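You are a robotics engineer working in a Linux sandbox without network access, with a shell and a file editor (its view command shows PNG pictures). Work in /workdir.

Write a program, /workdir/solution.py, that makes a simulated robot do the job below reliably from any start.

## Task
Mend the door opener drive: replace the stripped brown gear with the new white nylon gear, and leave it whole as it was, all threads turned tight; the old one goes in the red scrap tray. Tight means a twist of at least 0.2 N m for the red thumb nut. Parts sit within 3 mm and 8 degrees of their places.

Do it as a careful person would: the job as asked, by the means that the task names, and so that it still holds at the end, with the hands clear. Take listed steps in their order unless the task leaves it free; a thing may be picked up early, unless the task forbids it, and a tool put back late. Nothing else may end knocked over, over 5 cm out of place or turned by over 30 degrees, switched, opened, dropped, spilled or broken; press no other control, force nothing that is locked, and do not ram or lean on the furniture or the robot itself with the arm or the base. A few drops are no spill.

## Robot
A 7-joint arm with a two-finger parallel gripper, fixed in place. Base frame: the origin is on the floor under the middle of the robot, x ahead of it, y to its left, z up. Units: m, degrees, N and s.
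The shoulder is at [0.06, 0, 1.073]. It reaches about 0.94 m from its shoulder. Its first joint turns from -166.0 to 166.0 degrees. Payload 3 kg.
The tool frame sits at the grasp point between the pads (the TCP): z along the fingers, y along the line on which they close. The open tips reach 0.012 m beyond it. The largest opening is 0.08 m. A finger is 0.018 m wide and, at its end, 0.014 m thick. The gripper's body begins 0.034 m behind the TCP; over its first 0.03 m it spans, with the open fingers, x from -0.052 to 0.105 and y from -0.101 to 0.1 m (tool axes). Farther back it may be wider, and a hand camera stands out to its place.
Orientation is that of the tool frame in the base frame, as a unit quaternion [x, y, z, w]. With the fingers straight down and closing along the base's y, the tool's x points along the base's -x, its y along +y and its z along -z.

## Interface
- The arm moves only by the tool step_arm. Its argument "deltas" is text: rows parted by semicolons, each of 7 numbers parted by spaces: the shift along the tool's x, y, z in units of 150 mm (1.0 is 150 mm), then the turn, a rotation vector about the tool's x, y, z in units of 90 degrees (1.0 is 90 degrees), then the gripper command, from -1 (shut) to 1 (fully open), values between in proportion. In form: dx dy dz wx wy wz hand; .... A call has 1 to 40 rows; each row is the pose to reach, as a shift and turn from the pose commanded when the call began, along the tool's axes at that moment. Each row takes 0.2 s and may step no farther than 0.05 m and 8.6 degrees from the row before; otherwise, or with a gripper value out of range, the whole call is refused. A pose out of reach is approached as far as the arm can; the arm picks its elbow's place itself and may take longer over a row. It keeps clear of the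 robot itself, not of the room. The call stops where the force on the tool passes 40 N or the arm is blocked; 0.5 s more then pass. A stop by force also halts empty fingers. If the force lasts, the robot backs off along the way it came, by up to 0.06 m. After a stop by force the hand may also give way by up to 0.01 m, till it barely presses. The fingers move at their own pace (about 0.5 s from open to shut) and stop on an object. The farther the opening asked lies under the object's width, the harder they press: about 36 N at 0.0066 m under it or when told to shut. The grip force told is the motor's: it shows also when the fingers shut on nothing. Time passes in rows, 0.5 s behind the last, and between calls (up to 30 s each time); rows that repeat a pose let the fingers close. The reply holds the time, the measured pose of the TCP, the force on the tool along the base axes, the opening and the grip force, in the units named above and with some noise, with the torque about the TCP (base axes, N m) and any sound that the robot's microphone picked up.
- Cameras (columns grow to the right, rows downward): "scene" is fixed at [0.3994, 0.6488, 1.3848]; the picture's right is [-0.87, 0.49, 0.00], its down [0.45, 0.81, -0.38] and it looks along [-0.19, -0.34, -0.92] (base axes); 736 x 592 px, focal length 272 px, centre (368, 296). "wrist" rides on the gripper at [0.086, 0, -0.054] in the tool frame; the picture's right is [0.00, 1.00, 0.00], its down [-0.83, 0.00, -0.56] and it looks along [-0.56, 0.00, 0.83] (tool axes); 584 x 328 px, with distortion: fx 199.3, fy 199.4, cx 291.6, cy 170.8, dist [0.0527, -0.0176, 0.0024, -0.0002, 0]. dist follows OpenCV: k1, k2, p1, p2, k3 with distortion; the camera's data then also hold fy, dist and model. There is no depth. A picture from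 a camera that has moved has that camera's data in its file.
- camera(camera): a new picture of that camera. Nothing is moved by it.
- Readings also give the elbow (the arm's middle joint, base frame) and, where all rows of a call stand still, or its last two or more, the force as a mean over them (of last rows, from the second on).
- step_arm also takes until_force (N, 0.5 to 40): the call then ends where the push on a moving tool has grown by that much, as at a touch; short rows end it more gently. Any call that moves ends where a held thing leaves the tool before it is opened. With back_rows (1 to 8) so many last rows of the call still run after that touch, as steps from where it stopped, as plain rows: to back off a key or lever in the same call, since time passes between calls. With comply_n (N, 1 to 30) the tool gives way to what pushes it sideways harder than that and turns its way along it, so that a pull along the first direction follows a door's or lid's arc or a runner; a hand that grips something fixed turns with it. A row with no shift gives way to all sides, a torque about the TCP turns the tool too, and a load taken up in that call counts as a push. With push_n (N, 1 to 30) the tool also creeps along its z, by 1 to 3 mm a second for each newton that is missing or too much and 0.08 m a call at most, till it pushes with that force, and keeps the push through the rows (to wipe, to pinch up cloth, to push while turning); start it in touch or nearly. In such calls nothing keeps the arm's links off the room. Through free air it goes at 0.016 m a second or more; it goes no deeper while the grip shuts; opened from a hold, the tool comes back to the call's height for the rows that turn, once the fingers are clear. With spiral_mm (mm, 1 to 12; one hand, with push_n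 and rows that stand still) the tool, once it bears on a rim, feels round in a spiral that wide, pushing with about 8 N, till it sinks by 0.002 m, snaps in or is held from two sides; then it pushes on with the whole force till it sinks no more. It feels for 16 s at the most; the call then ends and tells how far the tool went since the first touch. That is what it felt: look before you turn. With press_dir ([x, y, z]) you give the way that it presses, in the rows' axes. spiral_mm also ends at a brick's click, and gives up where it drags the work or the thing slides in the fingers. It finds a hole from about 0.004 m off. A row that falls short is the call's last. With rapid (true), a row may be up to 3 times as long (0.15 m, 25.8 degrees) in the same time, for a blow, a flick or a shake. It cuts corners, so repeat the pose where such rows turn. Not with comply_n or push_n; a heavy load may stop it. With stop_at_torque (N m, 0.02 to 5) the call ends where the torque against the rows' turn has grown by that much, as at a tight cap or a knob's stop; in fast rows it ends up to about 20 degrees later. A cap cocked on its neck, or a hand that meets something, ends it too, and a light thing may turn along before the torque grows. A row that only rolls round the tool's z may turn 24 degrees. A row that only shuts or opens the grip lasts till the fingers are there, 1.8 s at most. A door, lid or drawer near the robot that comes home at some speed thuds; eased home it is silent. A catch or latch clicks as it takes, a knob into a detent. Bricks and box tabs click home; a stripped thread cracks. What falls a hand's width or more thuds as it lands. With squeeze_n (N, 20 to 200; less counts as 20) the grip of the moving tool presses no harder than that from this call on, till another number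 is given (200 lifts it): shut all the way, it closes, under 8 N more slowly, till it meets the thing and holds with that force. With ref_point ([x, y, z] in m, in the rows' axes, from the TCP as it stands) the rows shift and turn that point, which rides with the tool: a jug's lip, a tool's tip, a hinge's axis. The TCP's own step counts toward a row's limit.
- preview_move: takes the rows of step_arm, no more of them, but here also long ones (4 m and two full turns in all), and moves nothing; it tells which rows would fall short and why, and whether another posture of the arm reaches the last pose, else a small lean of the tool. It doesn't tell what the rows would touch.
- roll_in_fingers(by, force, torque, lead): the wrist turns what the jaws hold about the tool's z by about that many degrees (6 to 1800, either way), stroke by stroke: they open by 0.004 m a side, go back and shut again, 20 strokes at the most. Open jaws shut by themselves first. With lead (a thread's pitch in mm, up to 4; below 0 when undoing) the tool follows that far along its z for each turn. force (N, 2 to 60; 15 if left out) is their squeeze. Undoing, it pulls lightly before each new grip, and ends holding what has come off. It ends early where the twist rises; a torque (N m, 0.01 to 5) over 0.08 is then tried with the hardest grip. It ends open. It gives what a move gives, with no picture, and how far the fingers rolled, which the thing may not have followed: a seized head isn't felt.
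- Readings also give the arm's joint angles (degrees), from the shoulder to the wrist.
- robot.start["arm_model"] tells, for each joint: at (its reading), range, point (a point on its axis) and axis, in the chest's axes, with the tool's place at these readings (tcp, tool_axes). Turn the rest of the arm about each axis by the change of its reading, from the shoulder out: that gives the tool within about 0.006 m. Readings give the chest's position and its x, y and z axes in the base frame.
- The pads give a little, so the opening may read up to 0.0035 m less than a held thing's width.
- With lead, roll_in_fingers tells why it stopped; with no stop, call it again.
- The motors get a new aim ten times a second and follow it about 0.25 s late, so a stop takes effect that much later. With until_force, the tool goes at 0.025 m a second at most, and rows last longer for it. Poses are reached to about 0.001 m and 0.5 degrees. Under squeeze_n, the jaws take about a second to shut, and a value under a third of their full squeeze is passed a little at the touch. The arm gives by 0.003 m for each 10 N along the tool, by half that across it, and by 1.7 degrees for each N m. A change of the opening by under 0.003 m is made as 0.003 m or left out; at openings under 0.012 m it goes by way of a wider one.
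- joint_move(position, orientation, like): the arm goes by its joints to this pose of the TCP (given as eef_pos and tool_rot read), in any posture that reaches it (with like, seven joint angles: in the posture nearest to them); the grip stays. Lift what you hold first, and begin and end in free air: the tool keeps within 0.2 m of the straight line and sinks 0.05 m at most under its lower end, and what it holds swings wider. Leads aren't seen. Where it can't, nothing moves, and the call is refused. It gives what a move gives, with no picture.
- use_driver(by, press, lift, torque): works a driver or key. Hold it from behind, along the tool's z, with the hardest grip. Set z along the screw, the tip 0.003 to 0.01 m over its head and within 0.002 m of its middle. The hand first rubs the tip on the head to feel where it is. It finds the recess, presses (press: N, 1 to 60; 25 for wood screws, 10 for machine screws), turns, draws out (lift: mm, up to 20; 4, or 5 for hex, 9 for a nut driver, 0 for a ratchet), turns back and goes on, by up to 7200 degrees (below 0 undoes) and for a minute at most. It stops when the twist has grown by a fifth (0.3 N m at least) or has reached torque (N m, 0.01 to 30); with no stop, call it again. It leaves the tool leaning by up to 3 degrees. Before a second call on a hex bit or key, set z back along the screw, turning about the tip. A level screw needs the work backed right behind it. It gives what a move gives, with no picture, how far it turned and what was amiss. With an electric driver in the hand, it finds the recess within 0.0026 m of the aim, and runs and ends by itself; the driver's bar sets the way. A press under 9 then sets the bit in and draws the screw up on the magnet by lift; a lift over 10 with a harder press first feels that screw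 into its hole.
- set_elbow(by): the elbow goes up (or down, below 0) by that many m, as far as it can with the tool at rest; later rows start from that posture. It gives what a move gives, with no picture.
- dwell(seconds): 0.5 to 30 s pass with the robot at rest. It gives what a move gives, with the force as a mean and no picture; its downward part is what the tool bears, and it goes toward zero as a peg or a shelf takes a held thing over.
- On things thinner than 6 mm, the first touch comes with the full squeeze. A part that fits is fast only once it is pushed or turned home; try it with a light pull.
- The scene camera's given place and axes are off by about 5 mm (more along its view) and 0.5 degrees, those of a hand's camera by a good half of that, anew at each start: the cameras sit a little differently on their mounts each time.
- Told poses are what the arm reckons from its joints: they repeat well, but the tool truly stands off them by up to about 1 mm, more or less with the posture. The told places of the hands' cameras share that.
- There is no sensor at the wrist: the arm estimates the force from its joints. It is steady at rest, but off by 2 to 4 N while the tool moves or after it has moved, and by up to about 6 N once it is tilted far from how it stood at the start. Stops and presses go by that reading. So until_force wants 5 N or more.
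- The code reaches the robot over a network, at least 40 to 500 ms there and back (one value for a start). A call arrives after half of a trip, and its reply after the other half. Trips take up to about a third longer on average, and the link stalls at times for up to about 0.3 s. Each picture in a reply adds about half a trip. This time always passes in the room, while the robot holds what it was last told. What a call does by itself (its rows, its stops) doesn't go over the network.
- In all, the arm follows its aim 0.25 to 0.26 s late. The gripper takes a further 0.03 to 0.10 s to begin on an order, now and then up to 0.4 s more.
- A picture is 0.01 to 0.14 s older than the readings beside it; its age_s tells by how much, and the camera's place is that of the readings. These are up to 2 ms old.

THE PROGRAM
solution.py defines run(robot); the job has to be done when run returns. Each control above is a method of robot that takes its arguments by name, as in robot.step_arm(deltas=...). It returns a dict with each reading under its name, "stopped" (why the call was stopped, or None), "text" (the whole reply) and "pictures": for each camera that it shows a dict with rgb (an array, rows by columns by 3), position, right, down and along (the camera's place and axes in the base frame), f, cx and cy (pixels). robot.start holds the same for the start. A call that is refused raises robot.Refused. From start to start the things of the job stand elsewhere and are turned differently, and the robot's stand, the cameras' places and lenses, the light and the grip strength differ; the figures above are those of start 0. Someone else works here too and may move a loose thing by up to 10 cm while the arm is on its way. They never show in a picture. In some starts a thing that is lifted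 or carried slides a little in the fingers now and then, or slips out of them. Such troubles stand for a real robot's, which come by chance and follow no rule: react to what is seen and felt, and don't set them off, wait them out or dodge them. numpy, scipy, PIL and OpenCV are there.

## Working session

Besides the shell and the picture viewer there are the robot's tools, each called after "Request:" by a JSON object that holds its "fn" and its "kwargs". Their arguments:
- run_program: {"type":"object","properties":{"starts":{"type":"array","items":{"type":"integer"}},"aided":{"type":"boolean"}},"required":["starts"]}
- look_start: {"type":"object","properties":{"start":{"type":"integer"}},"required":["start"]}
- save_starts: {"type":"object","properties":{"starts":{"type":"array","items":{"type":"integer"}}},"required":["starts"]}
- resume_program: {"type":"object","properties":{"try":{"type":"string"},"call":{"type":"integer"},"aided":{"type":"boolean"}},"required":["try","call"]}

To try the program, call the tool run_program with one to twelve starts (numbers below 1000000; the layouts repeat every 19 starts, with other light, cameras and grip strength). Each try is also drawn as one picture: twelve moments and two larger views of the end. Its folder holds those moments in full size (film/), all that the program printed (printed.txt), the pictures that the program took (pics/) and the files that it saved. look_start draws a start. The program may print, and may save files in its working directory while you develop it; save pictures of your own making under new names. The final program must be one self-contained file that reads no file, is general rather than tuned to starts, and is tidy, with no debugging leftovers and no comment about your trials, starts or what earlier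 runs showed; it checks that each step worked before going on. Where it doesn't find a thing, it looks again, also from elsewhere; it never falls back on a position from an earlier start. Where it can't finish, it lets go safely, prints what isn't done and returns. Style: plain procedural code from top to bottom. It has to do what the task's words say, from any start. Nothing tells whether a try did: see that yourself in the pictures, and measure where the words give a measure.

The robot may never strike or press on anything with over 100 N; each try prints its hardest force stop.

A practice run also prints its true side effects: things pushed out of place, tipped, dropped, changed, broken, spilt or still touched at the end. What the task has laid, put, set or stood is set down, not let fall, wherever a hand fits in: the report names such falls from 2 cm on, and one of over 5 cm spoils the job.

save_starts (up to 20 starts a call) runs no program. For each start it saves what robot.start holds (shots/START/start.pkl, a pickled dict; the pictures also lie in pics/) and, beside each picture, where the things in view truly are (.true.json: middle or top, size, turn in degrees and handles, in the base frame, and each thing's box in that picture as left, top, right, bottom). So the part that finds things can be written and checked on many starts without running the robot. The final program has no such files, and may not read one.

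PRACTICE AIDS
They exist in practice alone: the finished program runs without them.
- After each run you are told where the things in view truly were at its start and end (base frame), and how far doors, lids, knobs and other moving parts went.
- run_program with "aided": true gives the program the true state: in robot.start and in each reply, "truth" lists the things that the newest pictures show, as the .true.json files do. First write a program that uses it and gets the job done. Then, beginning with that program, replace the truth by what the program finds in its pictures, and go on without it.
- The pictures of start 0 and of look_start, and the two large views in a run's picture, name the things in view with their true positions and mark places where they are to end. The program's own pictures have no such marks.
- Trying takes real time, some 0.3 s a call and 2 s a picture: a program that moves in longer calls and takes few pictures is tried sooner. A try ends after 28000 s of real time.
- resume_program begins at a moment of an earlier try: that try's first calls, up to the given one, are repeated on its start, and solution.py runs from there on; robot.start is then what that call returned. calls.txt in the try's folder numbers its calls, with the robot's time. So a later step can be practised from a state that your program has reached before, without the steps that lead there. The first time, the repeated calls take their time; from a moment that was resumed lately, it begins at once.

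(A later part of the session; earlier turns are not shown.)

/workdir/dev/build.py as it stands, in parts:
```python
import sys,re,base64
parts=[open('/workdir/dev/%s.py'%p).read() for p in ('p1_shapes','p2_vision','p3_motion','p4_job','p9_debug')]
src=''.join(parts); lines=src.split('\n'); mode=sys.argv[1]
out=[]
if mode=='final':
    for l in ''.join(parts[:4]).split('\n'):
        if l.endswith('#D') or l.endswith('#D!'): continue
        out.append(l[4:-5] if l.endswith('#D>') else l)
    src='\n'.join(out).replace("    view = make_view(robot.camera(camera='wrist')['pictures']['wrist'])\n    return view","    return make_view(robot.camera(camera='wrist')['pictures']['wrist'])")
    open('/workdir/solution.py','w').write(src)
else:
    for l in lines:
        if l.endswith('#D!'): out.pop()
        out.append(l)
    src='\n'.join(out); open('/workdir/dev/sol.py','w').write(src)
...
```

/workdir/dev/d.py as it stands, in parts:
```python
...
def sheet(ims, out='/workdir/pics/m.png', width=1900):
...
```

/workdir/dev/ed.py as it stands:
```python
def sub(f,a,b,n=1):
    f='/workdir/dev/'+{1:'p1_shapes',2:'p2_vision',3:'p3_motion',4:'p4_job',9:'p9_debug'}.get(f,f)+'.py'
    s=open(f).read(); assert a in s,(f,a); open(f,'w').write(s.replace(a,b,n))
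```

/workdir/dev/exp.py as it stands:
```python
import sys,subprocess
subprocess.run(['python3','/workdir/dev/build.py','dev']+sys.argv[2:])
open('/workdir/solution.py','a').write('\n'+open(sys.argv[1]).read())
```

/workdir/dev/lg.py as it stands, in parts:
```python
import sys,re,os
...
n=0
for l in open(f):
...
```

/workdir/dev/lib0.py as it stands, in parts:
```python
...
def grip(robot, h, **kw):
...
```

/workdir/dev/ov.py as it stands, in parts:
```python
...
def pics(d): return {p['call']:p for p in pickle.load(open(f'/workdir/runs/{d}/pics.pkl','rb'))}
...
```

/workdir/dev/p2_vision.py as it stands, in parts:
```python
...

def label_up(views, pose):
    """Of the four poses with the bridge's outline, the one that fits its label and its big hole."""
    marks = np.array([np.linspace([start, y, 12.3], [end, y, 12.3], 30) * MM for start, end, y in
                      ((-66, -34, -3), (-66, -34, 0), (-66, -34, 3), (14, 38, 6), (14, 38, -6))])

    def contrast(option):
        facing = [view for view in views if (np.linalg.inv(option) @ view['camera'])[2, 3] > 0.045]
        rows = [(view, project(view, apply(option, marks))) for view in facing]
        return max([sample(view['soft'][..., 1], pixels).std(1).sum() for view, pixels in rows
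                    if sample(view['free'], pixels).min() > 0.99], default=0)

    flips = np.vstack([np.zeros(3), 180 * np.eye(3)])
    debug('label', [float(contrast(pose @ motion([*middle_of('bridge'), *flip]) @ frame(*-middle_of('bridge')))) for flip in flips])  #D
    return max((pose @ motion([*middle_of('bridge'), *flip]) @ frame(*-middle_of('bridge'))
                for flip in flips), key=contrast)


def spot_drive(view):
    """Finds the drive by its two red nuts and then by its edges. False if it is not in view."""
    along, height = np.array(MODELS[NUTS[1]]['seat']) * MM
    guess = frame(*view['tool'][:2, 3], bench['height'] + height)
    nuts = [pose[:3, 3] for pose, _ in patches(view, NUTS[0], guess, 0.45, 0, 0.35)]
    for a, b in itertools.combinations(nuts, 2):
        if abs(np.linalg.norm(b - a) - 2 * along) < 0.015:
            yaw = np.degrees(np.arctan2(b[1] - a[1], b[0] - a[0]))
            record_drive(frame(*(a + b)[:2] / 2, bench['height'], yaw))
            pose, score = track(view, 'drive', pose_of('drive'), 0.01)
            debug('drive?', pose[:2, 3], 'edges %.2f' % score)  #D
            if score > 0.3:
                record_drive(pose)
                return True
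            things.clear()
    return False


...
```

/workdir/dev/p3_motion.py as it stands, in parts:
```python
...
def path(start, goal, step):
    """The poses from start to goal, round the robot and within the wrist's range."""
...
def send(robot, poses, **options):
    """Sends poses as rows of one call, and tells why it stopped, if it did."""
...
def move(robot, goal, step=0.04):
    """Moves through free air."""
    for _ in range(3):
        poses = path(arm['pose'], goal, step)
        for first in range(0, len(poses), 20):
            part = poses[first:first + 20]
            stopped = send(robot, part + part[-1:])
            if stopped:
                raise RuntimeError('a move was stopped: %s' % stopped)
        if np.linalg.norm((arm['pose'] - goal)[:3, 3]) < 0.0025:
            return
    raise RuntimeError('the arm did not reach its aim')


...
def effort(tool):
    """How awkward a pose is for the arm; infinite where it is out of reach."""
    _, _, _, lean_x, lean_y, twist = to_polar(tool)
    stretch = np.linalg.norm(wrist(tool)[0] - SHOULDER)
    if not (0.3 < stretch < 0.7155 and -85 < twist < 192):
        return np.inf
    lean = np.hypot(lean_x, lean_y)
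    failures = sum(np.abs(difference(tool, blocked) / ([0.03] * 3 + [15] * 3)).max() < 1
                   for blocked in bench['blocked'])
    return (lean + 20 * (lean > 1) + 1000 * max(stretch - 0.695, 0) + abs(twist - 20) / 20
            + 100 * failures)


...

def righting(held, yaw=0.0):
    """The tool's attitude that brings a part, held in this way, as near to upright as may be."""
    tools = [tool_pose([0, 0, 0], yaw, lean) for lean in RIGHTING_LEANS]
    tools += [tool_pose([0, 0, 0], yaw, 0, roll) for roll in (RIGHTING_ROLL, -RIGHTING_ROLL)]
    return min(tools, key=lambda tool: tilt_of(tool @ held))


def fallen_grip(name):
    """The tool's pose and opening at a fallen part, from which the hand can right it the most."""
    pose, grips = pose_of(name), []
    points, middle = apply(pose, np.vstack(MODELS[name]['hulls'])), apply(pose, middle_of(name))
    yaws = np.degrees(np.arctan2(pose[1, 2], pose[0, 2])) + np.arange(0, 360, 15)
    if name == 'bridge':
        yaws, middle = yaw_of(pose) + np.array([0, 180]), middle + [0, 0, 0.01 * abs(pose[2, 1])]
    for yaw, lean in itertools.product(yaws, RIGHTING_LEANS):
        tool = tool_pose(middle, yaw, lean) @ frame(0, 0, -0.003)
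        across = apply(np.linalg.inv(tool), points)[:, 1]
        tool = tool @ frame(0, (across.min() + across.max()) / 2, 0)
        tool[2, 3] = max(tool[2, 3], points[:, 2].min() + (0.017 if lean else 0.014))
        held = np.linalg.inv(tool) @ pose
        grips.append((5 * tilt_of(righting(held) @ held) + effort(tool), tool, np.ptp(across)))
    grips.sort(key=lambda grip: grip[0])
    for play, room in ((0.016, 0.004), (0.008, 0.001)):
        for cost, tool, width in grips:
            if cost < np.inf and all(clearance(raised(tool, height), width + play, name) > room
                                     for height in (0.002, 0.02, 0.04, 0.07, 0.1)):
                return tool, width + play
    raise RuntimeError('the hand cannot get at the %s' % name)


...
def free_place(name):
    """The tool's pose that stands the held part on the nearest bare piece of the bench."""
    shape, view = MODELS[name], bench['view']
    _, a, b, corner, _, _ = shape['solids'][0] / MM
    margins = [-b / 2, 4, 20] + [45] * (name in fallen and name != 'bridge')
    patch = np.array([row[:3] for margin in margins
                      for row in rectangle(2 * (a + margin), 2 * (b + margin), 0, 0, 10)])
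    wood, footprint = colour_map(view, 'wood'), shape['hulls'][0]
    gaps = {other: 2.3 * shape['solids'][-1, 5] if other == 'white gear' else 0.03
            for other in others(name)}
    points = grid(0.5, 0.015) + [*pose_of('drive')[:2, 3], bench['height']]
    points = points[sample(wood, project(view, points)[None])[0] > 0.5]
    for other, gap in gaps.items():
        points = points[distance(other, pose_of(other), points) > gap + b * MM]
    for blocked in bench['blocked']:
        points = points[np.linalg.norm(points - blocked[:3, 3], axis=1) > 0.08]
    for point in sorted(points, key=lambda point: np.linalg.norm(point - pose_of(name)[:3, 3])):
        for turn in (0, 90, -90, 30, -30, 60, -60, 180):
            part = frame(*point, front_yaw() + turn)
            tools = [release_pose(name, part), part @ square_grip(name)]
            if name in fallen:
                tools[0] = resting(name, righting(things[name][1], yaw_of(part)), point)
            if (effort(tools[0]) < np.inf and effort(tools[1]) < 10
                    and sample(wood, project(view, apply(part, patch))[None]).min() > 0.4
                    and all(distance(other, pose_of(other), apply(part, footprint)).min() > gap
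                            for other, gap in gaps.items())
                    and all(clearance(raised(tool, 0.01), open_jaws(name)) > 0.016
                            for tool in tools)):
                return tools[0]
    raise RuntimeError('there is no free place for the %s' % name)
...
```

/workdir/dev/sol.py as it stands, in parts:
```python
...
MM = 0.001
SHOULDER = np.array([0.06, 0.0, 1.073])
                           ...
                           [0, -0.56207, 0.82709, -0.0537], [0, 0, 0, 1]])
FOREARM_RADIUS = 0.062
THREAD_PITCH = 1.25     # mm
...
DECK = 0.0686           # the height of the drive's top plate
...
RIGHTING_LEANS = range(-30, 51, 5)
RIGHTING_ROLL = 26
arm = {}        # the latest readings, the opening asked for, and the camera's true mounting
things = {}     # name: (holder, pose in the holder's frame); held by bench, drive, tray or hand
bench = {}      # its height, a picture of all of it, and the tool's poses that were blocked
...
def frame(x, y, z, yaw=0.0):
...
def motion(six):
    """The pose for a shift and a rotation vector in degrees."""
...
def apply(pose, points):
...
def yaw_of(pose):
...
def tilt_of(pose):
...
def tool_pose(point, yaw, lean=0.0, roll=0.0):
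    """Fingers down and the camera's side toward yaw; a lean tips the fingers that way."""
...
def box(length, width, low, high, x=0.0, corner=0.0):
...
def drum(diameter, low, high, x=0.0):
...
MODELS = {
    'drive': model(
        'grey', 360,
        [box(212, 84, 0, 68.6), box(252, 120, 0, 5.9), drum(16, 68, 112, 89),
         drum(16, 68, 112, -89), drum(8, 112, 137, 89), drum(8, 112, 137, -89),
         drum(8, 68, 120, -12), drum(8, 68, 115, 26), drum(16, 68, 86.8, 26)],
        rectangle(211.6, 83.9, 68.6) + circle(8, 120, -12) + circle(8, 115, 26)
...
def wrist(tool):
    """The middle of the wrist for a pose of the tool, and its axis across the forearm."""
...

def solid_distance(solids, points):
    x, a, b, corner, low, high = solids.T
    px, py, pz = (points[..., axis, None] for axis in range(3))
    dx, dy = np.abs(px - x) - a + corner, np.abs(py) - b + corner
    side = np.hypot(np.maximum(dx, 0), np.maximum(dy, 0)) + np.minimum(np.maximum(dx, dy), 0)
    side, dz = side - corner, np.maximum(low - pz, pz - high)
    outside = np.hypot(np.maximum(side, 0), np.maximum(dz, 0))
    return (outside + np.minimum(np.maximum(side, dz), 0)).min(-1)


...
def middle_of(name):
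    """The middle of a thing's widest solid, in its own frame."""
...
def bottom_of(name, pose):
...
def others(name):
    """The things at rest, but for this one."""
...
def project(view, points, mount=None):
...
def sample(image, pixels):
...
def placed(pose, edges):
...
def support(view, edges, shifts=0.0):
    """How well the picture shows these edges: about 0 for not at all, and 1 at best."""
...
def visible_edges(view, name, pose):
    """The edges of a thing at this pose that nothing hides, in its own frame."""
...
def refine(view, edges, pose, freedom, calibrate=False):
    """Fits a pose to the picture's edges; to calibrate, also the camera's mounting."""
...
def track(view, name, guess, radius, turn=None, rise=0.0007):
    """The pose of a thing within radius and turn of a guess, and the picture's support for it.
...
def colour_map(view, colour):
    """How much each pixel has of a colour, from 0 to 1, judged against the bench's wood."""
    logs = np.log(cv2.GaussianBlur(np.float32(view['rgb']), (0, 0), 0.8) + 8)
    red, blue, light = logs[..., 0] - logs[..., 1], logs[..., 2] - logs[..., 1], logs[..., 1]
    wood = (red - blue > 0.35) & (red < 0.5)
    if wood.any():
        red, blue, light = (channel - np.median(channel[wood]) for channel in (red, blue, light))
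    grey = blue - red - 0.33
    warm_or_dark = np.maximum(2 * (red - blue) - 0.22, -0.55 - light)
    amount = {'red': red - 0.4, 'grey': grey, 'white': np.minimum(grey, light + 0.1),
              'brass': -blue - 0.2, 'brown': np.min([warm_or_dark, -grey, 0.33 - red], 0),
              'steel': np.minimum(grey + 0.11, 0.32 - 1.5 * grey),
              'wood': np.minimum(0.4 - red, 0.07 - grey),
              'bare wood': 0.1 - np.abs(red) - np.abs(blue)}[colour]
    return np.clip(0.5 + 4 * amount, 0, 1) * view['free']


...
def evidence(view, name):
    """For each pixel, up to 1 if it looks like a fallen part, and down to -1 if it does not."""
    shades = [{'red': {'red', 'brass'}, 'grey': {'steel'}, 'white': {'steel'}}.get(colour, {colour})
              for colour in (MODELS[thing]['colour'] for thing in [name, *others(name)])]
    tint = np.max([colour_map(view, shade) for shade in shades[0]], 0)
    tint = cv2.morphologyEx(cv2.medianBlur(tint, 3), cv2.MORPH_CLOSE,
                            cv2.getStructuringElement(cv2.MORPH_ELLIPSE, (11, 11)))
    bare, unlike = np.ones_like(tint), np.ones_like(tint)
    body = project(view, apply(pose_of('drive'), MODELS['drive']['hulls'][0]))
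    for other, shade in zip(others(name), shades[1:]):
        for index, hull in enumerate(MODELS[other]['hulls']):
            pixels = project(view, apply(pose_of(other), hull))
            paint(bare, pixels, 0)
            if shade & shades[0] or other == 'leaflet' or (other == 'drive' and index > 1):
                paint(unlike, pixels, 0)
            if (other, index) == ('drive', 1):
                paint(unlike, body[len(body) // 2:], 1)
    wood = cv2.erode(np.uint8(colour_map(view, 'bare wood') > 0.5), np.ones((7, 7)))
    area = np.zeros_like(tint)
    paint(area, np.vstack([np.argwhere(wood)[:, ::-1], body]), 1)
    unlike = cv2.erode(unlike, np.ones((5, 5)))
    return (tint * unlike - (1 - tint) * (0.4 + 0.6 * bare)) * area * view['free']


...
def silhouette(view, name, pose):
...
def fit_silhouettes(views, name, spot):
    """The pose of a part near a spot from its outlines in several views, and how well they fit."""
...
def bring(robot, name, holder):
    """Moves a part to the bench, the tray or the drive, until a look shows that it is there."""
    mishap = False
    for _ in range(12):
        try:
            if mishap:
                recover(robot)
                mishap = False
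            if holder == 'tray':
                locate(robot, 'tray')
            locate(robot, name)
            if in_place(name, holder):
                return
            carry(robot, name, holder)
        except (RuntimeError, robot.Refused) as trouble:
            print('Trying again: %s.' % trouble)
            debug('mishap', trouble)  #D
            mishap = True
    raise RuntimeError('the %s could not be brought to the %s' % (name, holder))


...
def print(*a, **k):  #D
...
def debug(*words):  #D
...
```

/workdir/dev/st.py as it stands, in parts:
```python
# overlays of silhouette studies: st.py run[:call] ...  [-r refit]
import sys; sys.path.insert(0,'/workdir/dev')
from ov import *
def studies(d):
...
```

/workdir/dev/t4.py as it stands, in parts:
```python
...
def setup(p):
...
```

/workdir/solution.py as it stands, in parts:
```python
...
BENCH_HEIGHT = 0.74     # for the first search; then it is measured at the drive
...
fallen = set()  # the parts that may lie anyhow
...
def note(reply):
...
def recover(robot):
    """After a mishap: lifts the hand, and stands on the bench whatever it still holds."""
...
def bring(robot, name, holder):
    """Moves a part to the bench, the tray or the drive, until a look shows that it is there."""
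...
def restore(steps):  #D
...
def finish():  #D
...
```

View /workdir/pics/m.png

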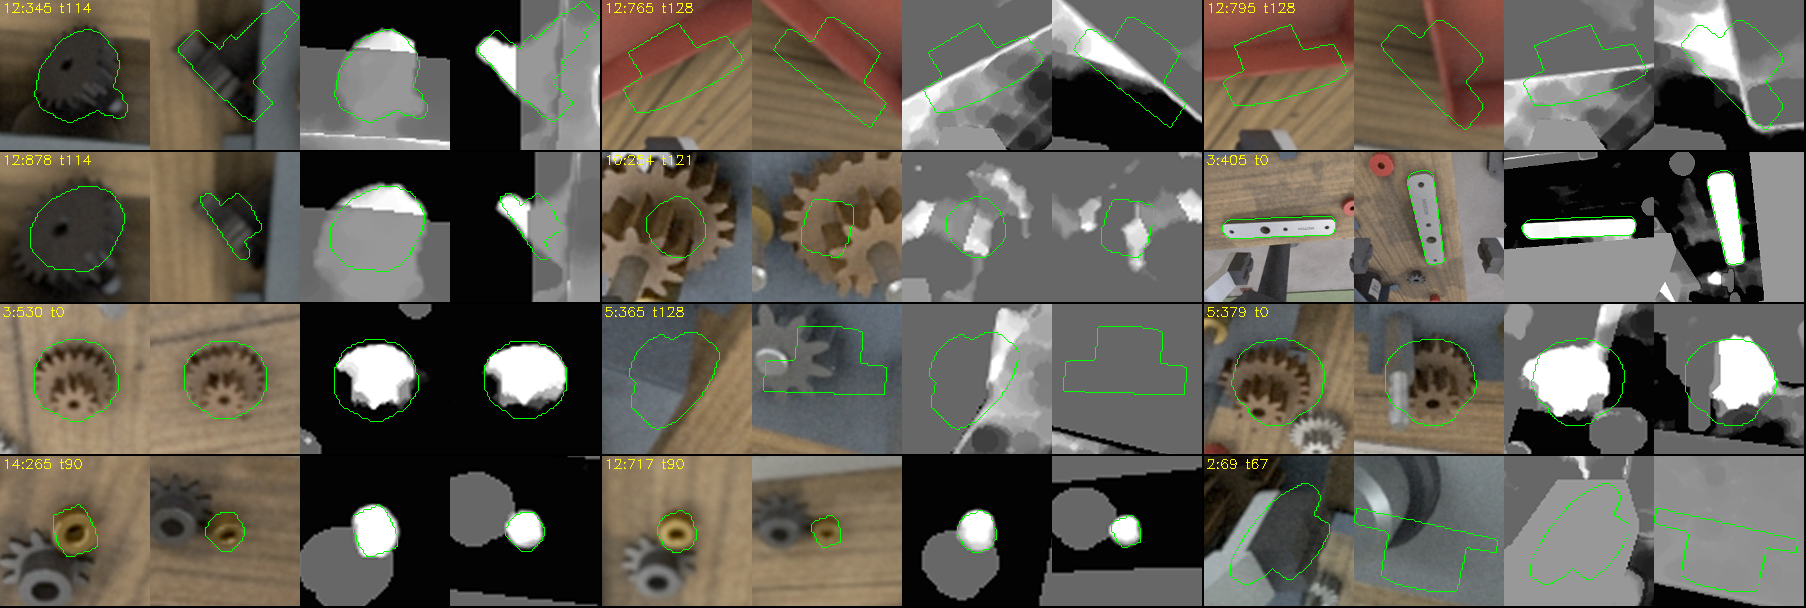

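```bash
cd /workdir; python3 - <<'E'
import sys; sys.path.insert(0,'/workdir/dev')
from ed import sub
sub(1,"""        [box(212, 84, 0, 68.6), box(252, 120, 0, 5.9), drum(16, 68, 112, 89),
         drum(16, 68, 112, -89), drum(8, 112, 137, 89), drum(8, 112, 137, -89),
         drum(8, 68, 120, -12), drum(8, 68, 115, 26), drum(16, 68, 86.8, 26)],""","""        [box(212, 84, 0, 68.6), box(22, 120, 0, 5.9, 115), box(22, 120, 0, 5.9, -115),
         drum(16, 68, 112, 89), drum(8, 112, 137, 89), drum(16, 68, 112, -89),
         drum(8, 112, 137, -89), drum(8, 68, 120, -12), drum(8, 68, 115, 26),
         drum(16, 68, 86.8, 26)],""")
sub(2,"(other == 'drive' and index > 1)","(other == 'drive' and index > 2)")
sub(2,"== ('drive', 1)","== ('drive', 2)")
sub(3,"""    gaps = {other: 2.3 * shape['solids'][-1, 5] if other == 'white gear' else 0.03
            for other in others(name)}
""","""    wide_gaps = {'drive': 0.048, 'white gear': 2.3 * shape['solids'][-1, 5]}
    gaps = {other: wide_gaps.get(other, 0.03) for other in others(name)}
""")
sub(2,"""    warm_or_dark = np.maximum(2 * (red - blue) - 0.22, -0.55 - light)
""","""    grooves = cv2.morphologyEx(light, cv2.MORPH_BLACKHAT, np.ones((11, 11)))
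""")
sub(2,"np.min([warm_or_dark, -grey, 0.33 - red], 0)","np.minimum(red - blue + 0.4 * grooves - 0.2, 0.33 - red)")
sub(2,"""    tint = cv2.morphologyEx(cv2.medianBlur(tint, 3), cv2.MORPH_CLOSE,
                            cv2.getStructuringElement(cv2.MORPH_ELLIPSE, (11, 11)))
""","""    for filling, size in ((cv2.MORPH_OPEN, 3), (cv2.MORPH_CLOSE, 11), (cv2.MORPH_OPEN, 5)):
        disc = cv2.getStructuringElement(cv2.MORPH_ELLIPSE, (size, size))
        tint = cv2.morphologyEx(tint, filling, disc)
""")
# motion
sub(3,'''    for _ in range(3):
        poses = path(arm['pose'], goal, step)
        for first in range(0, len(poses), 20):
            part = poses[first:first + 20]
            stopped = send(robot, part + part[-1:])
            if stopped:
                raise RuntimeError('a move was stopped: %s' % stopped)
        if np.linalg.norm((arm['pose'] - goal)[:3, 3]) < 0.0025:
            return
''','''    for _ in range(len(path(arm['pose'], goal, step)) // 20 + 3):
        poses = path(arm['pose'], goal, step)
        stopped = send(robot, poses[:20] + poses[:20][-1:])
        if stopped:
            raise RuntimeError('a move was stopped: %s' % stopped)
        if len(poses) <= 20 and np.linalg.norm((arm['pose'] - goal)[:3, 3]) < 0.0025:
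            return
''')
sub(3,'''    lean = np.hypot(lean_x, lean_y)
''','''    if wrist_bend(tool) < 6:
        return np.inf
    lean = np.hypot(lean_x, lean_y)
''')
sub(1,'''def solid_distance(''','''def wrist_bend(tool):
    """By how many degrees the fingers point down more steeply than the forearm."""
    x, y, z = wrist(tool)[0] - SHOULDER
    out, stretch = np.hypot(x, y), np.linalg.norm([x, y, z])
    at_wrist = np.arccos((FOREARM ** 2 + stretch ** 2 - UPPER_ARM ** 2) / (2 * FOREARM * stretch))
    fingers = np.arctan2(-tool[2, 2], tool[:2, 2] @ [x, y] / out)
    return np.degrees(fingers - np.arctan2(-z, out) - at_wrist) - 12.1


def solid_distance(''')
sub(1,"FOREARM_RADIUS = 0.062","UPPER_ARM, FOREARM, FOREARM_RADIUS = 0.3266, 0.3928, 0.062")
s=open('/workdir/dev/p3_motion.py').read()
a=s.index("def righting("); b=s.index("def fallen_grip")
s=s[:a]+'''def righting(name, held, yaw=0.0):
    """The tool's attitudes for letting go of a fallen part, and the part's tilt in each."""
    tools = [tool_pose([0, 0, 0], yaw, lean) for lean in RIGHTING_LEANS]
    if name == 'bridge':
        tools += [tool_pose([0, 0, 0], yaw, 0, roll) for roll in (RIGHTING_ROLL, -RIGHTING_ROLL)]
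    return tools, np.array([tilt_of(tool @ held) for tool in tools])


def release_attitude(name, yaw):
    """The attitude from which the held part tips upright, or else lies still for the next grip."""
    tools, tilts = righting(name, things[name][1], yaw)
    stable = [tilt for tilt in (*MODELS[name]['tilts'], 180) if tilt > tilts.min() - 8]
    aim = 0 if tilts.min() < 60 or name == 'bridge' else stable[0]
    return tools[np.abs(tilts - aim).argmin()]


'''+s[b:]
open('/workdir/dev/p3_motion.py','w').write(s)
sub(3,"""        held = np.linalg.inv(tool) @ pose
        grips.append((5 * tilt_of(righting(held) @ held) + effort(tool), tool, np.ptp(across)))""","""        tilts = righting(name, np.linalg.inv(tool) @ pose)[1]
        grips.append((5 * tilts.min() + effort(tool), tool, np.ptp(across)))""")
sub(3,"righting(things[name][1], yaw_of(part))","release_attitude(name, yaw_of(part))")
E
python3 dev/build.py lib; python3 dev/fake.py 1 2 3 13 14 16 19 | grep -v mended; cat > dev/x/up.py <<'E'
import sys; sys.path.insert(0,'/workdir/dev')
from st import *
import glob,collections
R=collections.defaultdict(list)
for d in sorted(glob.glob('/workdir/runs/025*')):
    d=d.split('/')[-1]
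    for p,Q in studies(d):
        name,spot,pose=p['study']
        if not any(k in name for k in sys.argv[1:]) or (d.endswith('12') and (377<p['call']<700 or 956<p['call']<1460)): continue
        views=[setup(q) for q in Q]; pose,o=fit_silhouettes(views,name,spot)
        g=frame(*apply(pose,middle_of(name))[:2],bench['height']+DECK*(bottom_of(name,pose)>bench['height']+.05),yaw_of(pose))
        sc=sorted(track(v,name,g,0.006)[1] for v in views)
        R[name].append('%s:%d t%.0f o%.2f e%.2f,%.2f|'%(d[9:],p['call'],tilt_of(pose),o,sc[-1],sc[-2]))
    pics.cache_clear()
for n in R: print(n,*R[n])
E
python3 dev/x/up.py brown collar "output gear"
```

```text
1 t 381 calls 214 cpu 7 brown tw20 lean10 str0.631 clr12|
2 t 388 calls 219 cpu 7
3 t 378 calls 215 cpu 7 tray tw21 lean10 str0.687 clr58| tray tw21 lean10 str0.687 clr66| brown tw21 lean10 str0.689 clr11| tray tw21 lean10 str0.687 clr52| brown tw18 lean10 str0.695 clr16|
13 t 406 calls 227 cpu 8 white tw20 lean29 str0.702 clr15| white tw14 lean29 str0.700 clr14|
14 t 388 calls 218 cpu 9
16 t 425 calls 233 cpu 9 white tw29 lean29 str0.715 clr4| brown tw11 lean10 str0.542 clr10| white tw26 lean29 str0.713 clr6|
19 t 419 calls 228 cpu 8 white tw3 lean29 str0.705 clr66| brown tw-5 lean10 str0.669 clr10| white tw192 lean41 str0.708 clr7|
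output gear 10:210 t0 o0.87 e0.48,0.47| 12:255 t106 o0.30 e0.05,0.04| 12:267 t114 o0.62 e0.09,0.02| 12:281 t116 o0.59 e0.05,-0.02| 12:292 t117 o0.58 e0.04,0.01| 12:308 t117 o0.59 e0.02,0.01| 12:334 t116 o0.59 e0.01,0.00| 12:345 t115 o0.64 e0.07,0.01| 12:359 t117 o0.58 e0.04,0.00| 12:370 t117 o0.56 e0.05,0.04| 14:236 t0 o0.81 e0.42,0.41| 3:468 t0 o0.85 e0.40,0.39| 5:259 t0 o0.88 e0.48,0.43|
collar 10:242 t12 o0.19 e0.83,0.69| 10:254 t31 o0.32 e0.00,0.00| 12:717 t90 o0.78 e0.75,0.49| 12:730 t90 o0.85 e0.74,0.69| 14:265 t90 o0.86 e0.73,0.64| 14:276 t90 o0.89 e0.73,0.70| 14:288 t90 o0.89 e0.73,0.72| 3:498 t0 o0.88 e0.89,0.88| 5:288 t90 o0.84 e0.86,0.86| 5:305 t90 o0.85 e0.87,0.85| 5:332 t0 o0.92 e0.86,0.82|
brown gear 10:300 t87 o0.78 e0.08,0.06| 10:327 t0 o0.78 e0.53,0.49| 12:765 t19 o0.00 e0.12,0.04| 12:795 t40 o0.00 e0.19,0.03| 12:809 t123 o0.25 e0.10,0.04| 12:825 t0 o0.60 e0.44,0.37| 3:530 t1 o0.54 e0.33,0.12| 5:365 t10 o0.00 e0.15,0.06| 5:379 t101 o0.76 e0.05,0.03| 5:406 t0 o0.68 e0.53,0.52|
```

```bash
cd /workdir; python3 - <<'E'
import sys; sys.path.insert(0,'/workdir/dev')
from ed import sub
sub(2,"if shade & shades[0] or","if shade == shades[0] or")
sub(2,"""    for filling, size in ((cv2.MORPH_OPEN, 3), (cv2.MORPH_CLOSE, 11), (cv2.MORPH_OPEN, 5)):
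""","""    gaps = 31 if name == 'brown gear' else 11
    for filling, size in ((cv2.MORPH_OPEN, 3), (cv2.MORPH_CLOSE, gaps), (cv2.MORPH_OPEN, 5)):
""")
sub(2,"""        doubt = 0.12 * min(gap / 0.008 + slant / 12, 1)
        return (doubt - 1) * sum(np.vdot(silhouette(view, name, pose), image)
                                 for view, image in zip(views, maps))
""","""        trust = 1 - 0.12 * min(gap / 0.008 + slant / 12, 1)
        if name == 'collar':        # its outline is much the same from all sides
            trust += sum(support(view, placed(pose, MODELS[name]['edges'])) for view in views
                         if (view['camera'] - pose)[:3, 3] @ pose[:3, 2] > 0.02) / 2
        return -trust * sum(np.vdot(silhouette(view, name, pose), image)
                            for view, image in zip(views, maps))
""")
sub(2,"else range(0, 360, 60)","else range(0, 360, 45)")
sub(4,"if overlap < 0.6:","if overlap < 0.5:")
E
python3 dev/build.py lib; python3 dev/x/up.py brown collar; grep -n "STEP\|mishap" runs/021_start32/log.txt | sed -n 10,16p
```

```text
collar 10:242 t6 o0.77 e0.83,0.69| 10:254 t126 o0.34 e0.00,0.00| 12:717 t15 o0.78 e0.75,0.48| 12:730 t3 o0.86 e0.73,0.71| 14:265 t21 o0.86 e0.73,0.65| 14:276 t19 o0.93 e0.72,0.69| 14:288 t18 o0.93 e0.74,0.71| 3:498 t3 o0.89 e0.89,0.88| 5:288 t4 o0.79 e0.86,0.86| 5:305 t2 o0.80 e0.87,0.85| 5:332 t1 o0.91 e0.86,0.82|
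brown gear 10:300 t0 o0.76 e0.35,0.34| 10:327 t0 o0.88 e0.52,0.49| 12:765 t72 o0.00 e0.15,0.06| 12:795 t58 o0.00 e0.00,0.00| 12:809 t124 o0.38 e0.10,0.05| 12:825 t0 o0.73 e0.44,0.37| 3:530 t0 o0.60 e0.33,0.12| 5:365 t10 o0.00 e0.15,0.06| 5:379 t0 o0.78 e0.38,0.29| 5:406 t0 o0.73 e0.53,0.53|
180:  [689 #208] STEP ('collar', 'drive') left 6
197:  [716 #225] STEP ('output gear', 'drive') left 5
214:  [747 #244] STEP ('bridge', 'drive') left 4
224:  [761 #253] mishap the bridge slipped
231:  [771 #260] mishap the fingers met something over the bridge
238:  [786 #268] mishap the fingers met something over the bridge
245:  [801 #276] mishap the fingers met something over the bridge
```

```bash
cd /workdir; python3 - <<'E'
import sys; sys.path.insert(0,'/workdir/dev')
from ed import sub
sub(4,"tilt_of(pose) < 15","tilt_of(pose) < 30")
E
python3 dev/build.py lib; python3 dev/st.py 025_start14:276 025_start12:717 025_start3:498 -r; cat > dev/x/e6.py <<'E'
def run(robot):
    things.clear(); bench.update(height=BENCH_HEIGHT, blocked=[]); arm.update(mount=np.eye(4), jaws=0.08, tight=set(),snapped=False); note(robot.start); restore([0]*14)
    fallen.add('bridge'); recover(robot)
    try: bring(robot,'bridge','drive')
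    except Exception:
        import traceback; print(traceback.format_exc()[-400:])
    finish()
E
python3 dev/exp.py dev/x/e6.py runs/021_start32/state4.pkl; sed -i 's/for _ in range(12):/for _ in range(5):/' solution.py
```

```text
025_start14 276 collar tilt 19 bottom 0.0 overlap 0.93 cpu 1.7
025_start12 717 collar tilt 15 bottom 0.0 overlap 0.78 cpu 1.6
025_start3 498 collar tilt 3 bottom 0.0 overlap 0.89 cpu 1.6
```

View /workdir/pics/m.png

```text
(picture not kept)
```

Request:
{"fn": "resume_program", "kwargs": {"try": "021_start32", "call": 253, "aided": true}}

```text
start 32: the program ran to its end; ended at 880 s after 59 calls; force stops 0; side effects: none; picture: runs/026_start32/film.png
truly, at the start (base frame, m): white nylon gear middle [0.906, 0.138, 0.754], turned -31.0 degrees; output gear middle [0.667, 0.292, 0.854], turned -56.0 degrees; gear bridge middle [0.652, 0.313, 0.858], turned -56.0 degrees; red thumb nut middle [0.602, 0.387, 0.873], turned -56.0 degrees; red thumb nut middle [0.702, 0.24, 0.873], turned -56.0 degrees; drive sprocket middle [0.667, 0.291, 0.879], turned -56.0 degrees; stripped brown gear middle [0.645, 0.323, 0.826], turned -56.0 degrees; scrap tray top [0.515, 0.551, 0.744], turned -54.0 degrees
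truly, at the end (base frame, m): white nylon gear middle [0.646, 0.323, 0.826], turned 52.0 degrees; output gear middle [0.667, 0.292, 0.854], turned -56.0 degrees; gear bridge middle [0.652, 0.313, 0.858], turned -56.0 degrees; red thumb nut middle [0.502, 0.418, 0.749], turned 139.0 degrees; red thumb nut middle [0.743, 0.163, 0.749], turned -107.0 degrees; drive sprocket middle [0.578, 0.222, 0.749], turned -47.0 degrees; stripped brown gear middle [0.526, 0.554, 0.758], turned -78.0 degrees; scrap tray top [0.515, 0.551, 0.744], turned -54.0 degrees; door opener drive middle [0.652, 0.313, 0.809], turned -56.0 degrees; leaflet middle [0.813, 0.473, 0.873], turned -48.0 degrees; red scrap tray middle [0.515, 0.551, 0.755], turned -54.0 degrees
truly, parts that move: motor pinion turns from 0 (shut) to 360 (open) degrees: 0 at the start, 0 to 0 on the way, 0 at the end
```

```bash
cd /workdir; python3 dev/lg.py runs/026_start32 0 999 | grep -v "uf: 8" | cut -c1-170 | head -50
```

```text
 [764 #247] blob bridge [0.47 0.26 0.75] 0.19
 [764 #247] blob bridge [0.54 0.18 0.75] 0.19
 [780 #256] study bridge [507.8 212.63 759.09] tilt 90.00 bottom 0.00 overlap 0.76
 [780 #256] label [0.7601989507675171, 0.9138293266296387, 1.7249596118927002, 2.430710554122925]
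 [780 #256] fallen grip [0.5 25.4 0.77 0 0 102.3 ] 28.30
 [814 #268] reply (35, {uf: 6}) z 771.9 F [-0.6, -1.0, -2.5] T [0.12, -0.16, -0.02] open 11.9 g 36.20 ["@ 18: FORCE"]
 [814 #268] set down bridge True high by 0.03
 [819 #272] blob bridge [0.46 0.26 0.75] 0.30
 [819 #272] blob bridge [0.52 0.17 0.75] 0.19
 [834 #281] study bridge [495.71 212.68 747.05] tilt 0.78 bottom 0.00 overlap 0.92
 [834 #281] label [7.071673393249512, 0.0, 0.0, 5.536888122558594]
 [846 #285] inspect bridge bench [1.23 0.01 0.5 0 0 -0.38] edges 0.92
 [846 #285] truth bridge [-1. 0.7 0 -0.4] tilt 180 edges 0.92
 [853 #289] in hand bridge [1.12 0.06 0 0 0 0.05] edges 0.86
 [865 #295] in hand bridge [1.2 0.01 0 0 0 0.1 ] edges 0.81
 [874 #298] reply (23, {uf: 20}) z 865.5 F [1.3, 0.8, 12.3] T [0.06, 0.06, -0.05] open 36.0 g 35.80 []
 [874 #298] slide on bridge high by 0.60 off [0.2 -0.05]
 [879 #303] drive moved [0.19 0.04 0.27 0 0 -0.2 ] edges 0.73
 [879 #303] height 0.54
 [879 #303] inspect bridge drive [0.02 0.04 0 0 0 -0.05] edges 0.87
 [879 #303] truth bridge [0.5 -0.1 -0.5 0 ] tilt 180 edges 0.87
```

```bash
cd /workdir; python3 - <<'E'
import sys; sys.path.insert(0,'/workdir/dev')
from st import *
ims=[]
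for p,Q in list(studies('026_start32')):
    for q in Q[:4 if not ims else 2]:
        v=setup(q); ims.append(v['rgb'][...,::-1].copy())
sheet(ims,width=1800)
E
```

```text
(no output)
```

View /workdir/pics/m.png

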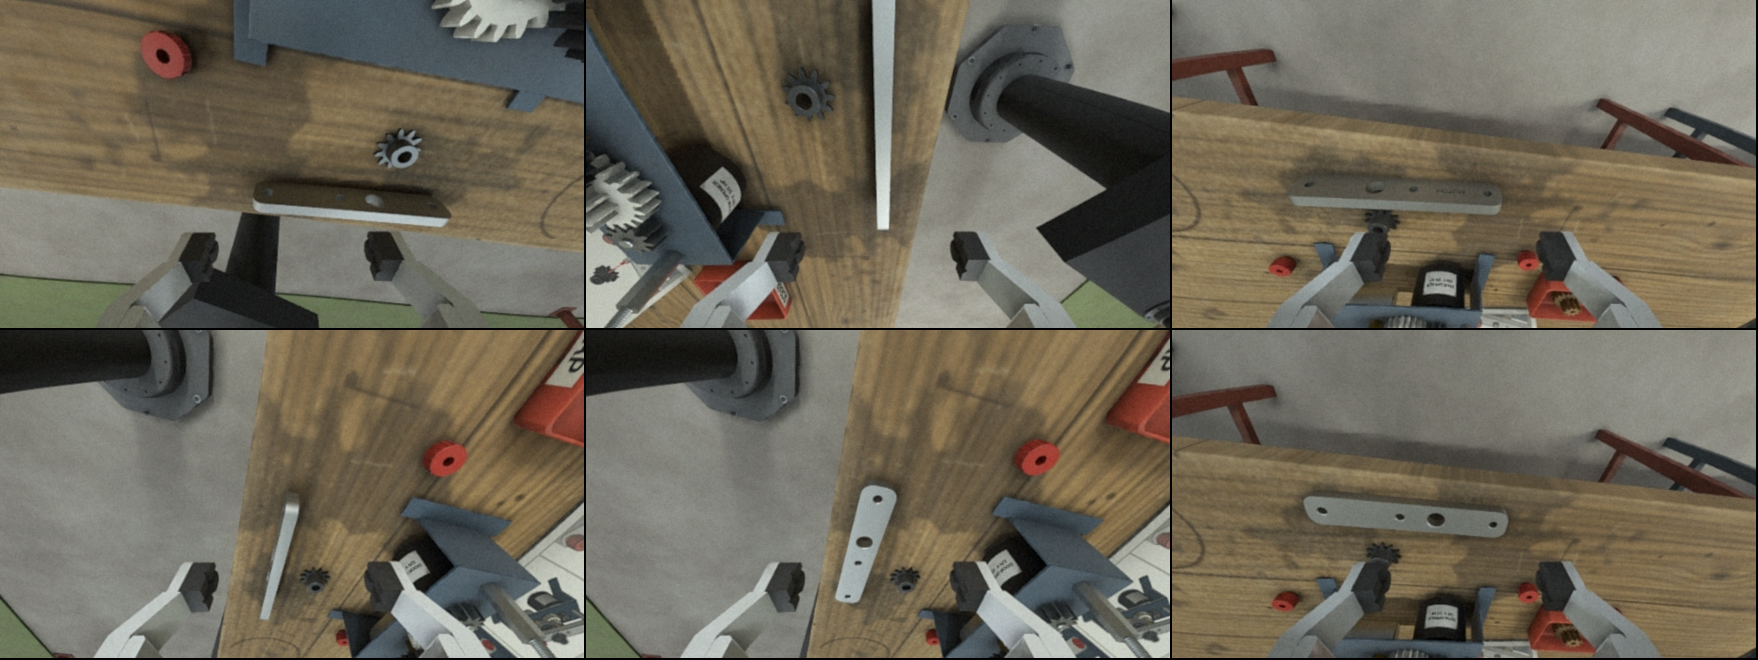

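```bash
cd /workdir; python3 - <<'E'
import sys; sys.path.insert(0,'/workdir/dev')
from st import *
ims=[]
for d,c in (('026_start32',256),('025_start3',405)):
  for p,Q in list(studies(d)):
    if p['call']!=c: continue
    pose=p['study'][2]
    for q in Q:
        v=setup(q); z=(np.linalg.inv(pose)@v['camera'])[2,3]
        if abs(z)<0.04: continue
        P=pose if z>0 else pose@motion([0,0,.0123,180,0,0])
        for ref in (0,1):
            if ref: P=refine(v,visible_edges(v,'bridge',P),P,[.003,.003,.003,0,2,0])
            g=np.array([[[x,y,12.3] for x in np.arange(-110,110,.5)] for y in np.arange(-22,22,.5)])*MM
            ims.append(np.uint8(np.clip(sample(v['rgb'],project(v,apply(P,g)))[...,::-1]*1.5,0,255)))
sheet(ims,width=900)
E
```

```text
(no output)
```

View /workdir/pics/m.png

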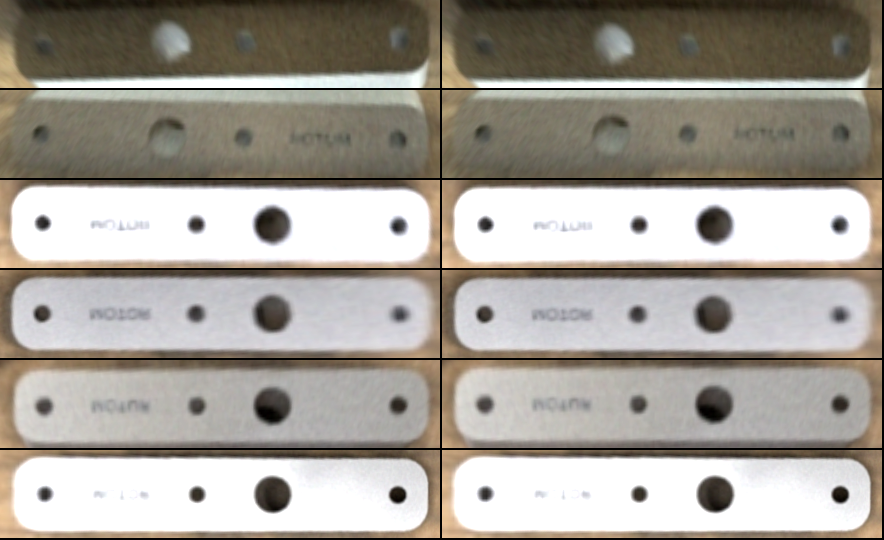

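```bash
cd /workdir; python3 - <<'E'
s=open('/workdir/dev/p2_vision.py').read()
a=s.index("def label_up("); b=s.index("def spot_drive")
s=s[:a]+'''def bridge_marks(view, pose):
    """How clearly the bridge's top shows its dark label and, counting less, its big hole."""
    rows = [np.linspace([-64, y, 12.3], [-36, y, 12.3], 30) for y in (-8, 8, -2, 0, 2)]
    rows.append(np.linspace([22, 0, 12.3], [48, 0, 12.3], 30))
    pixels = project(view, apply(pose, np.array(rows) * MM))
    if (np.linalg.inv(pose) @ view['camera'])[2, 3] < 0.06 or sample(view['free'], pixels).min() < 1:
        return -1.0
    light = 2 * np.log(sample(view['soft'][..., 1], pixels))
    label = light[:2].mean(1).min() - light[2:5].mean()
    return max(label, 0) + min(light[5].std(), 0.04)


def label_up(views, pose):
    """Of the four poses with the bridge's outline, the one that fits its marks."""
    middle, flips = middle_of('bridge'), np.vstack([np.zeros(3), 180 * np.eye(3)])
    poses = [pose @ motion([*middle, *flip]) @ frame(*-middle) for flip in flips]
    debug('label', np.array([max(bridge_marks(view, pose) for view in views) for pose in poses]) * 100)  #D
    return max(poses, key=lambda option: max(bridge_marks(view, option) for view in views))


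'''+s[b:]
open('/workdir/dev/p2_vision.py','w').write(s)
E
python3 dev/build.py lib; python3 - <<'E'
import sys; sys.path.insert(0,'/workdir/dev')
from st import *
for d in ('026_start32','025_start3','025_start10','025_start12'):
  for p,Q in list(studies(d)):
    if p['study'][0]=='bridge': label_up([setup(q) for q in Q],p['study'][2])
E
```

```text
  [780 #-1] label [3.68 4.   9.06 4.  ]
  [834 #-1] label [   4.   -100.   -100.      8.62]
  [1207 #-1] label [  23.54 -100.   -100.      4.08]
  [1252 #-1] label [1.79 4.   4.   4.  ]
  [1271 #-1] label [  24.7  -100.   -100.      5.77]
  [674 #-1] label [  24.12 -100.   -100.      4.57]
  [713 #-1] label [  19.62 -100.   -100.      4.01]
```

```bash
cd /workdir; python3 - <<'E'
import sys; sys.path.insert(0,'/workdir/dev')
from ed import sub
sub(2,"[-64, y, 12.3], [-36, y, 12.3]","[-63, y, 12.3], [-42, y, 12.3]")
sub(2,"[22, 0, 12.3], [48, 0, 12.3]","[26, -14, 12.3], [26, 14, 12.3]")
sub(2,"min(light[5].std(), 0.04)","min(light[5].std(), 0.06)")
E
python3 dev/build.py lib; python3 - <<'E'
import sys; sys.path.insert(0,'/workdir/dev')
from st import *
for d in ('026_start32','025_start3','025_start10','025_start12'):
  for p,Q in list(studies(d)):
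    if p['study'][0]=='bridge': label_up([setup(q) for q in Q],p['study'][2])
E
python3 dev/lg.py runs/025_start5 288 292 | cut -c1-200;  python3 dev/lg.py runs/025_start12 141 152 | cut -c1-200; python3 dev/lg.py runs/025_start14 72 84 | cut -c1-200
```

```text
  [780 #-1] label [ 5.83  4.41 10.88  6.  ]
  [834 #-1] label [   6.   -100.   -100.      2.18]
  [1207 #-1] label [  25.02 -100.   -100.      3.57]
  [1252 #-1] label [6. 6. 6. 6.]
  [1271 #-1] label [  25.47 -100.   -100.      2.2 ]
  [674 #-1] label [  25.93 -100.   -100.      4.46]
  [713 #-1] label [  21.02 -100.   -100.      4.32]
 [831 #288] study collar [565.81 418.49 816.91] tilt 90.00 bottom 68.28 overlap 0.84
 [831 #288] fallen grip [0.66 39.56 0.82 4.81 8.77 -68.32] 26.32
 [840 #291] reply (27, {uf: 8}) z 846.9 F [-1.6, 1.4, 3.2] T [-0.34, -0.05, 0.08] open 26.0 g 0.10 ["@ 21: FORCE"]
 [840 #291] mishap the fingers met something over the collar
 [555 #141] study output-side nut [713.99 155.92 752.82] tilt 90.00 bottom 0.00 overlap 0.89
 [555 #141] fallen grip [0.67 13.34 0.76 10.71 28.02 145.75] 43.59
 [565 #144] reply (18, {uf: 8}) z 756.3 F [1.1, 1.8, 0.3] T [0.02, 0.04, -0.03] open 43.7 g 0.00 []
 [582 #151] reply (14, {uf: 8}) z 768.0 F [1.2, 1.2, -0.1] T [-0.05, 0.05, -0.01] open 26.2 g 45.10 []
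 [586 #152] reply (34, {uf: 6}) z 757.7 F [-0.7, 2.3, -0.2] T [0.01, 0.01, -0.01] open 26.2 g 45.00 ["@ 16: FORCE"]
 [586 #152] set down output-side nut True high by 2.67
 [300 #72] study motor-side nut [361.37 559.78 753.12] tilt 90.01 bottom 0.00 overlap 0.88
 [300 #72] fallen grip [0.64 61.87 0.76 -25.66 -30.69 78.23] 37.61
 [314 #75] reply (18, {uf: 8}) z 756.4 F [-1.8, 0.5, 2.3] T [-0.17, 0.09, -0.06] open 37.1 g 0.20 []
 [332 #82] reply (14, {uf: 8}) z 770.4 F [-1.5, -0.3, 1.5] T [-0.16, -0.2, 0.3] open 27.9 g 37.60 []
 [336 #83] FOREARM 25.98 [42.0, 86.2, 39.7, 39.0, 6.0, 78.4, 66.2]
 [336 #83] reply (35, {uf: 6}) z 756.8 F [-0.3, -0.7, 3.3] T [-0.01, -0.03, 0.34] open 27.9 g 37.70 ["@ 17: FORCE"]
 [336 #83] set down motor-side nut True high by 0.05
 [337 #84] FOREARM 25.98 [42.0, 86.2, 39.7, 39.0, 6.0, 78.4, 66.2]
```

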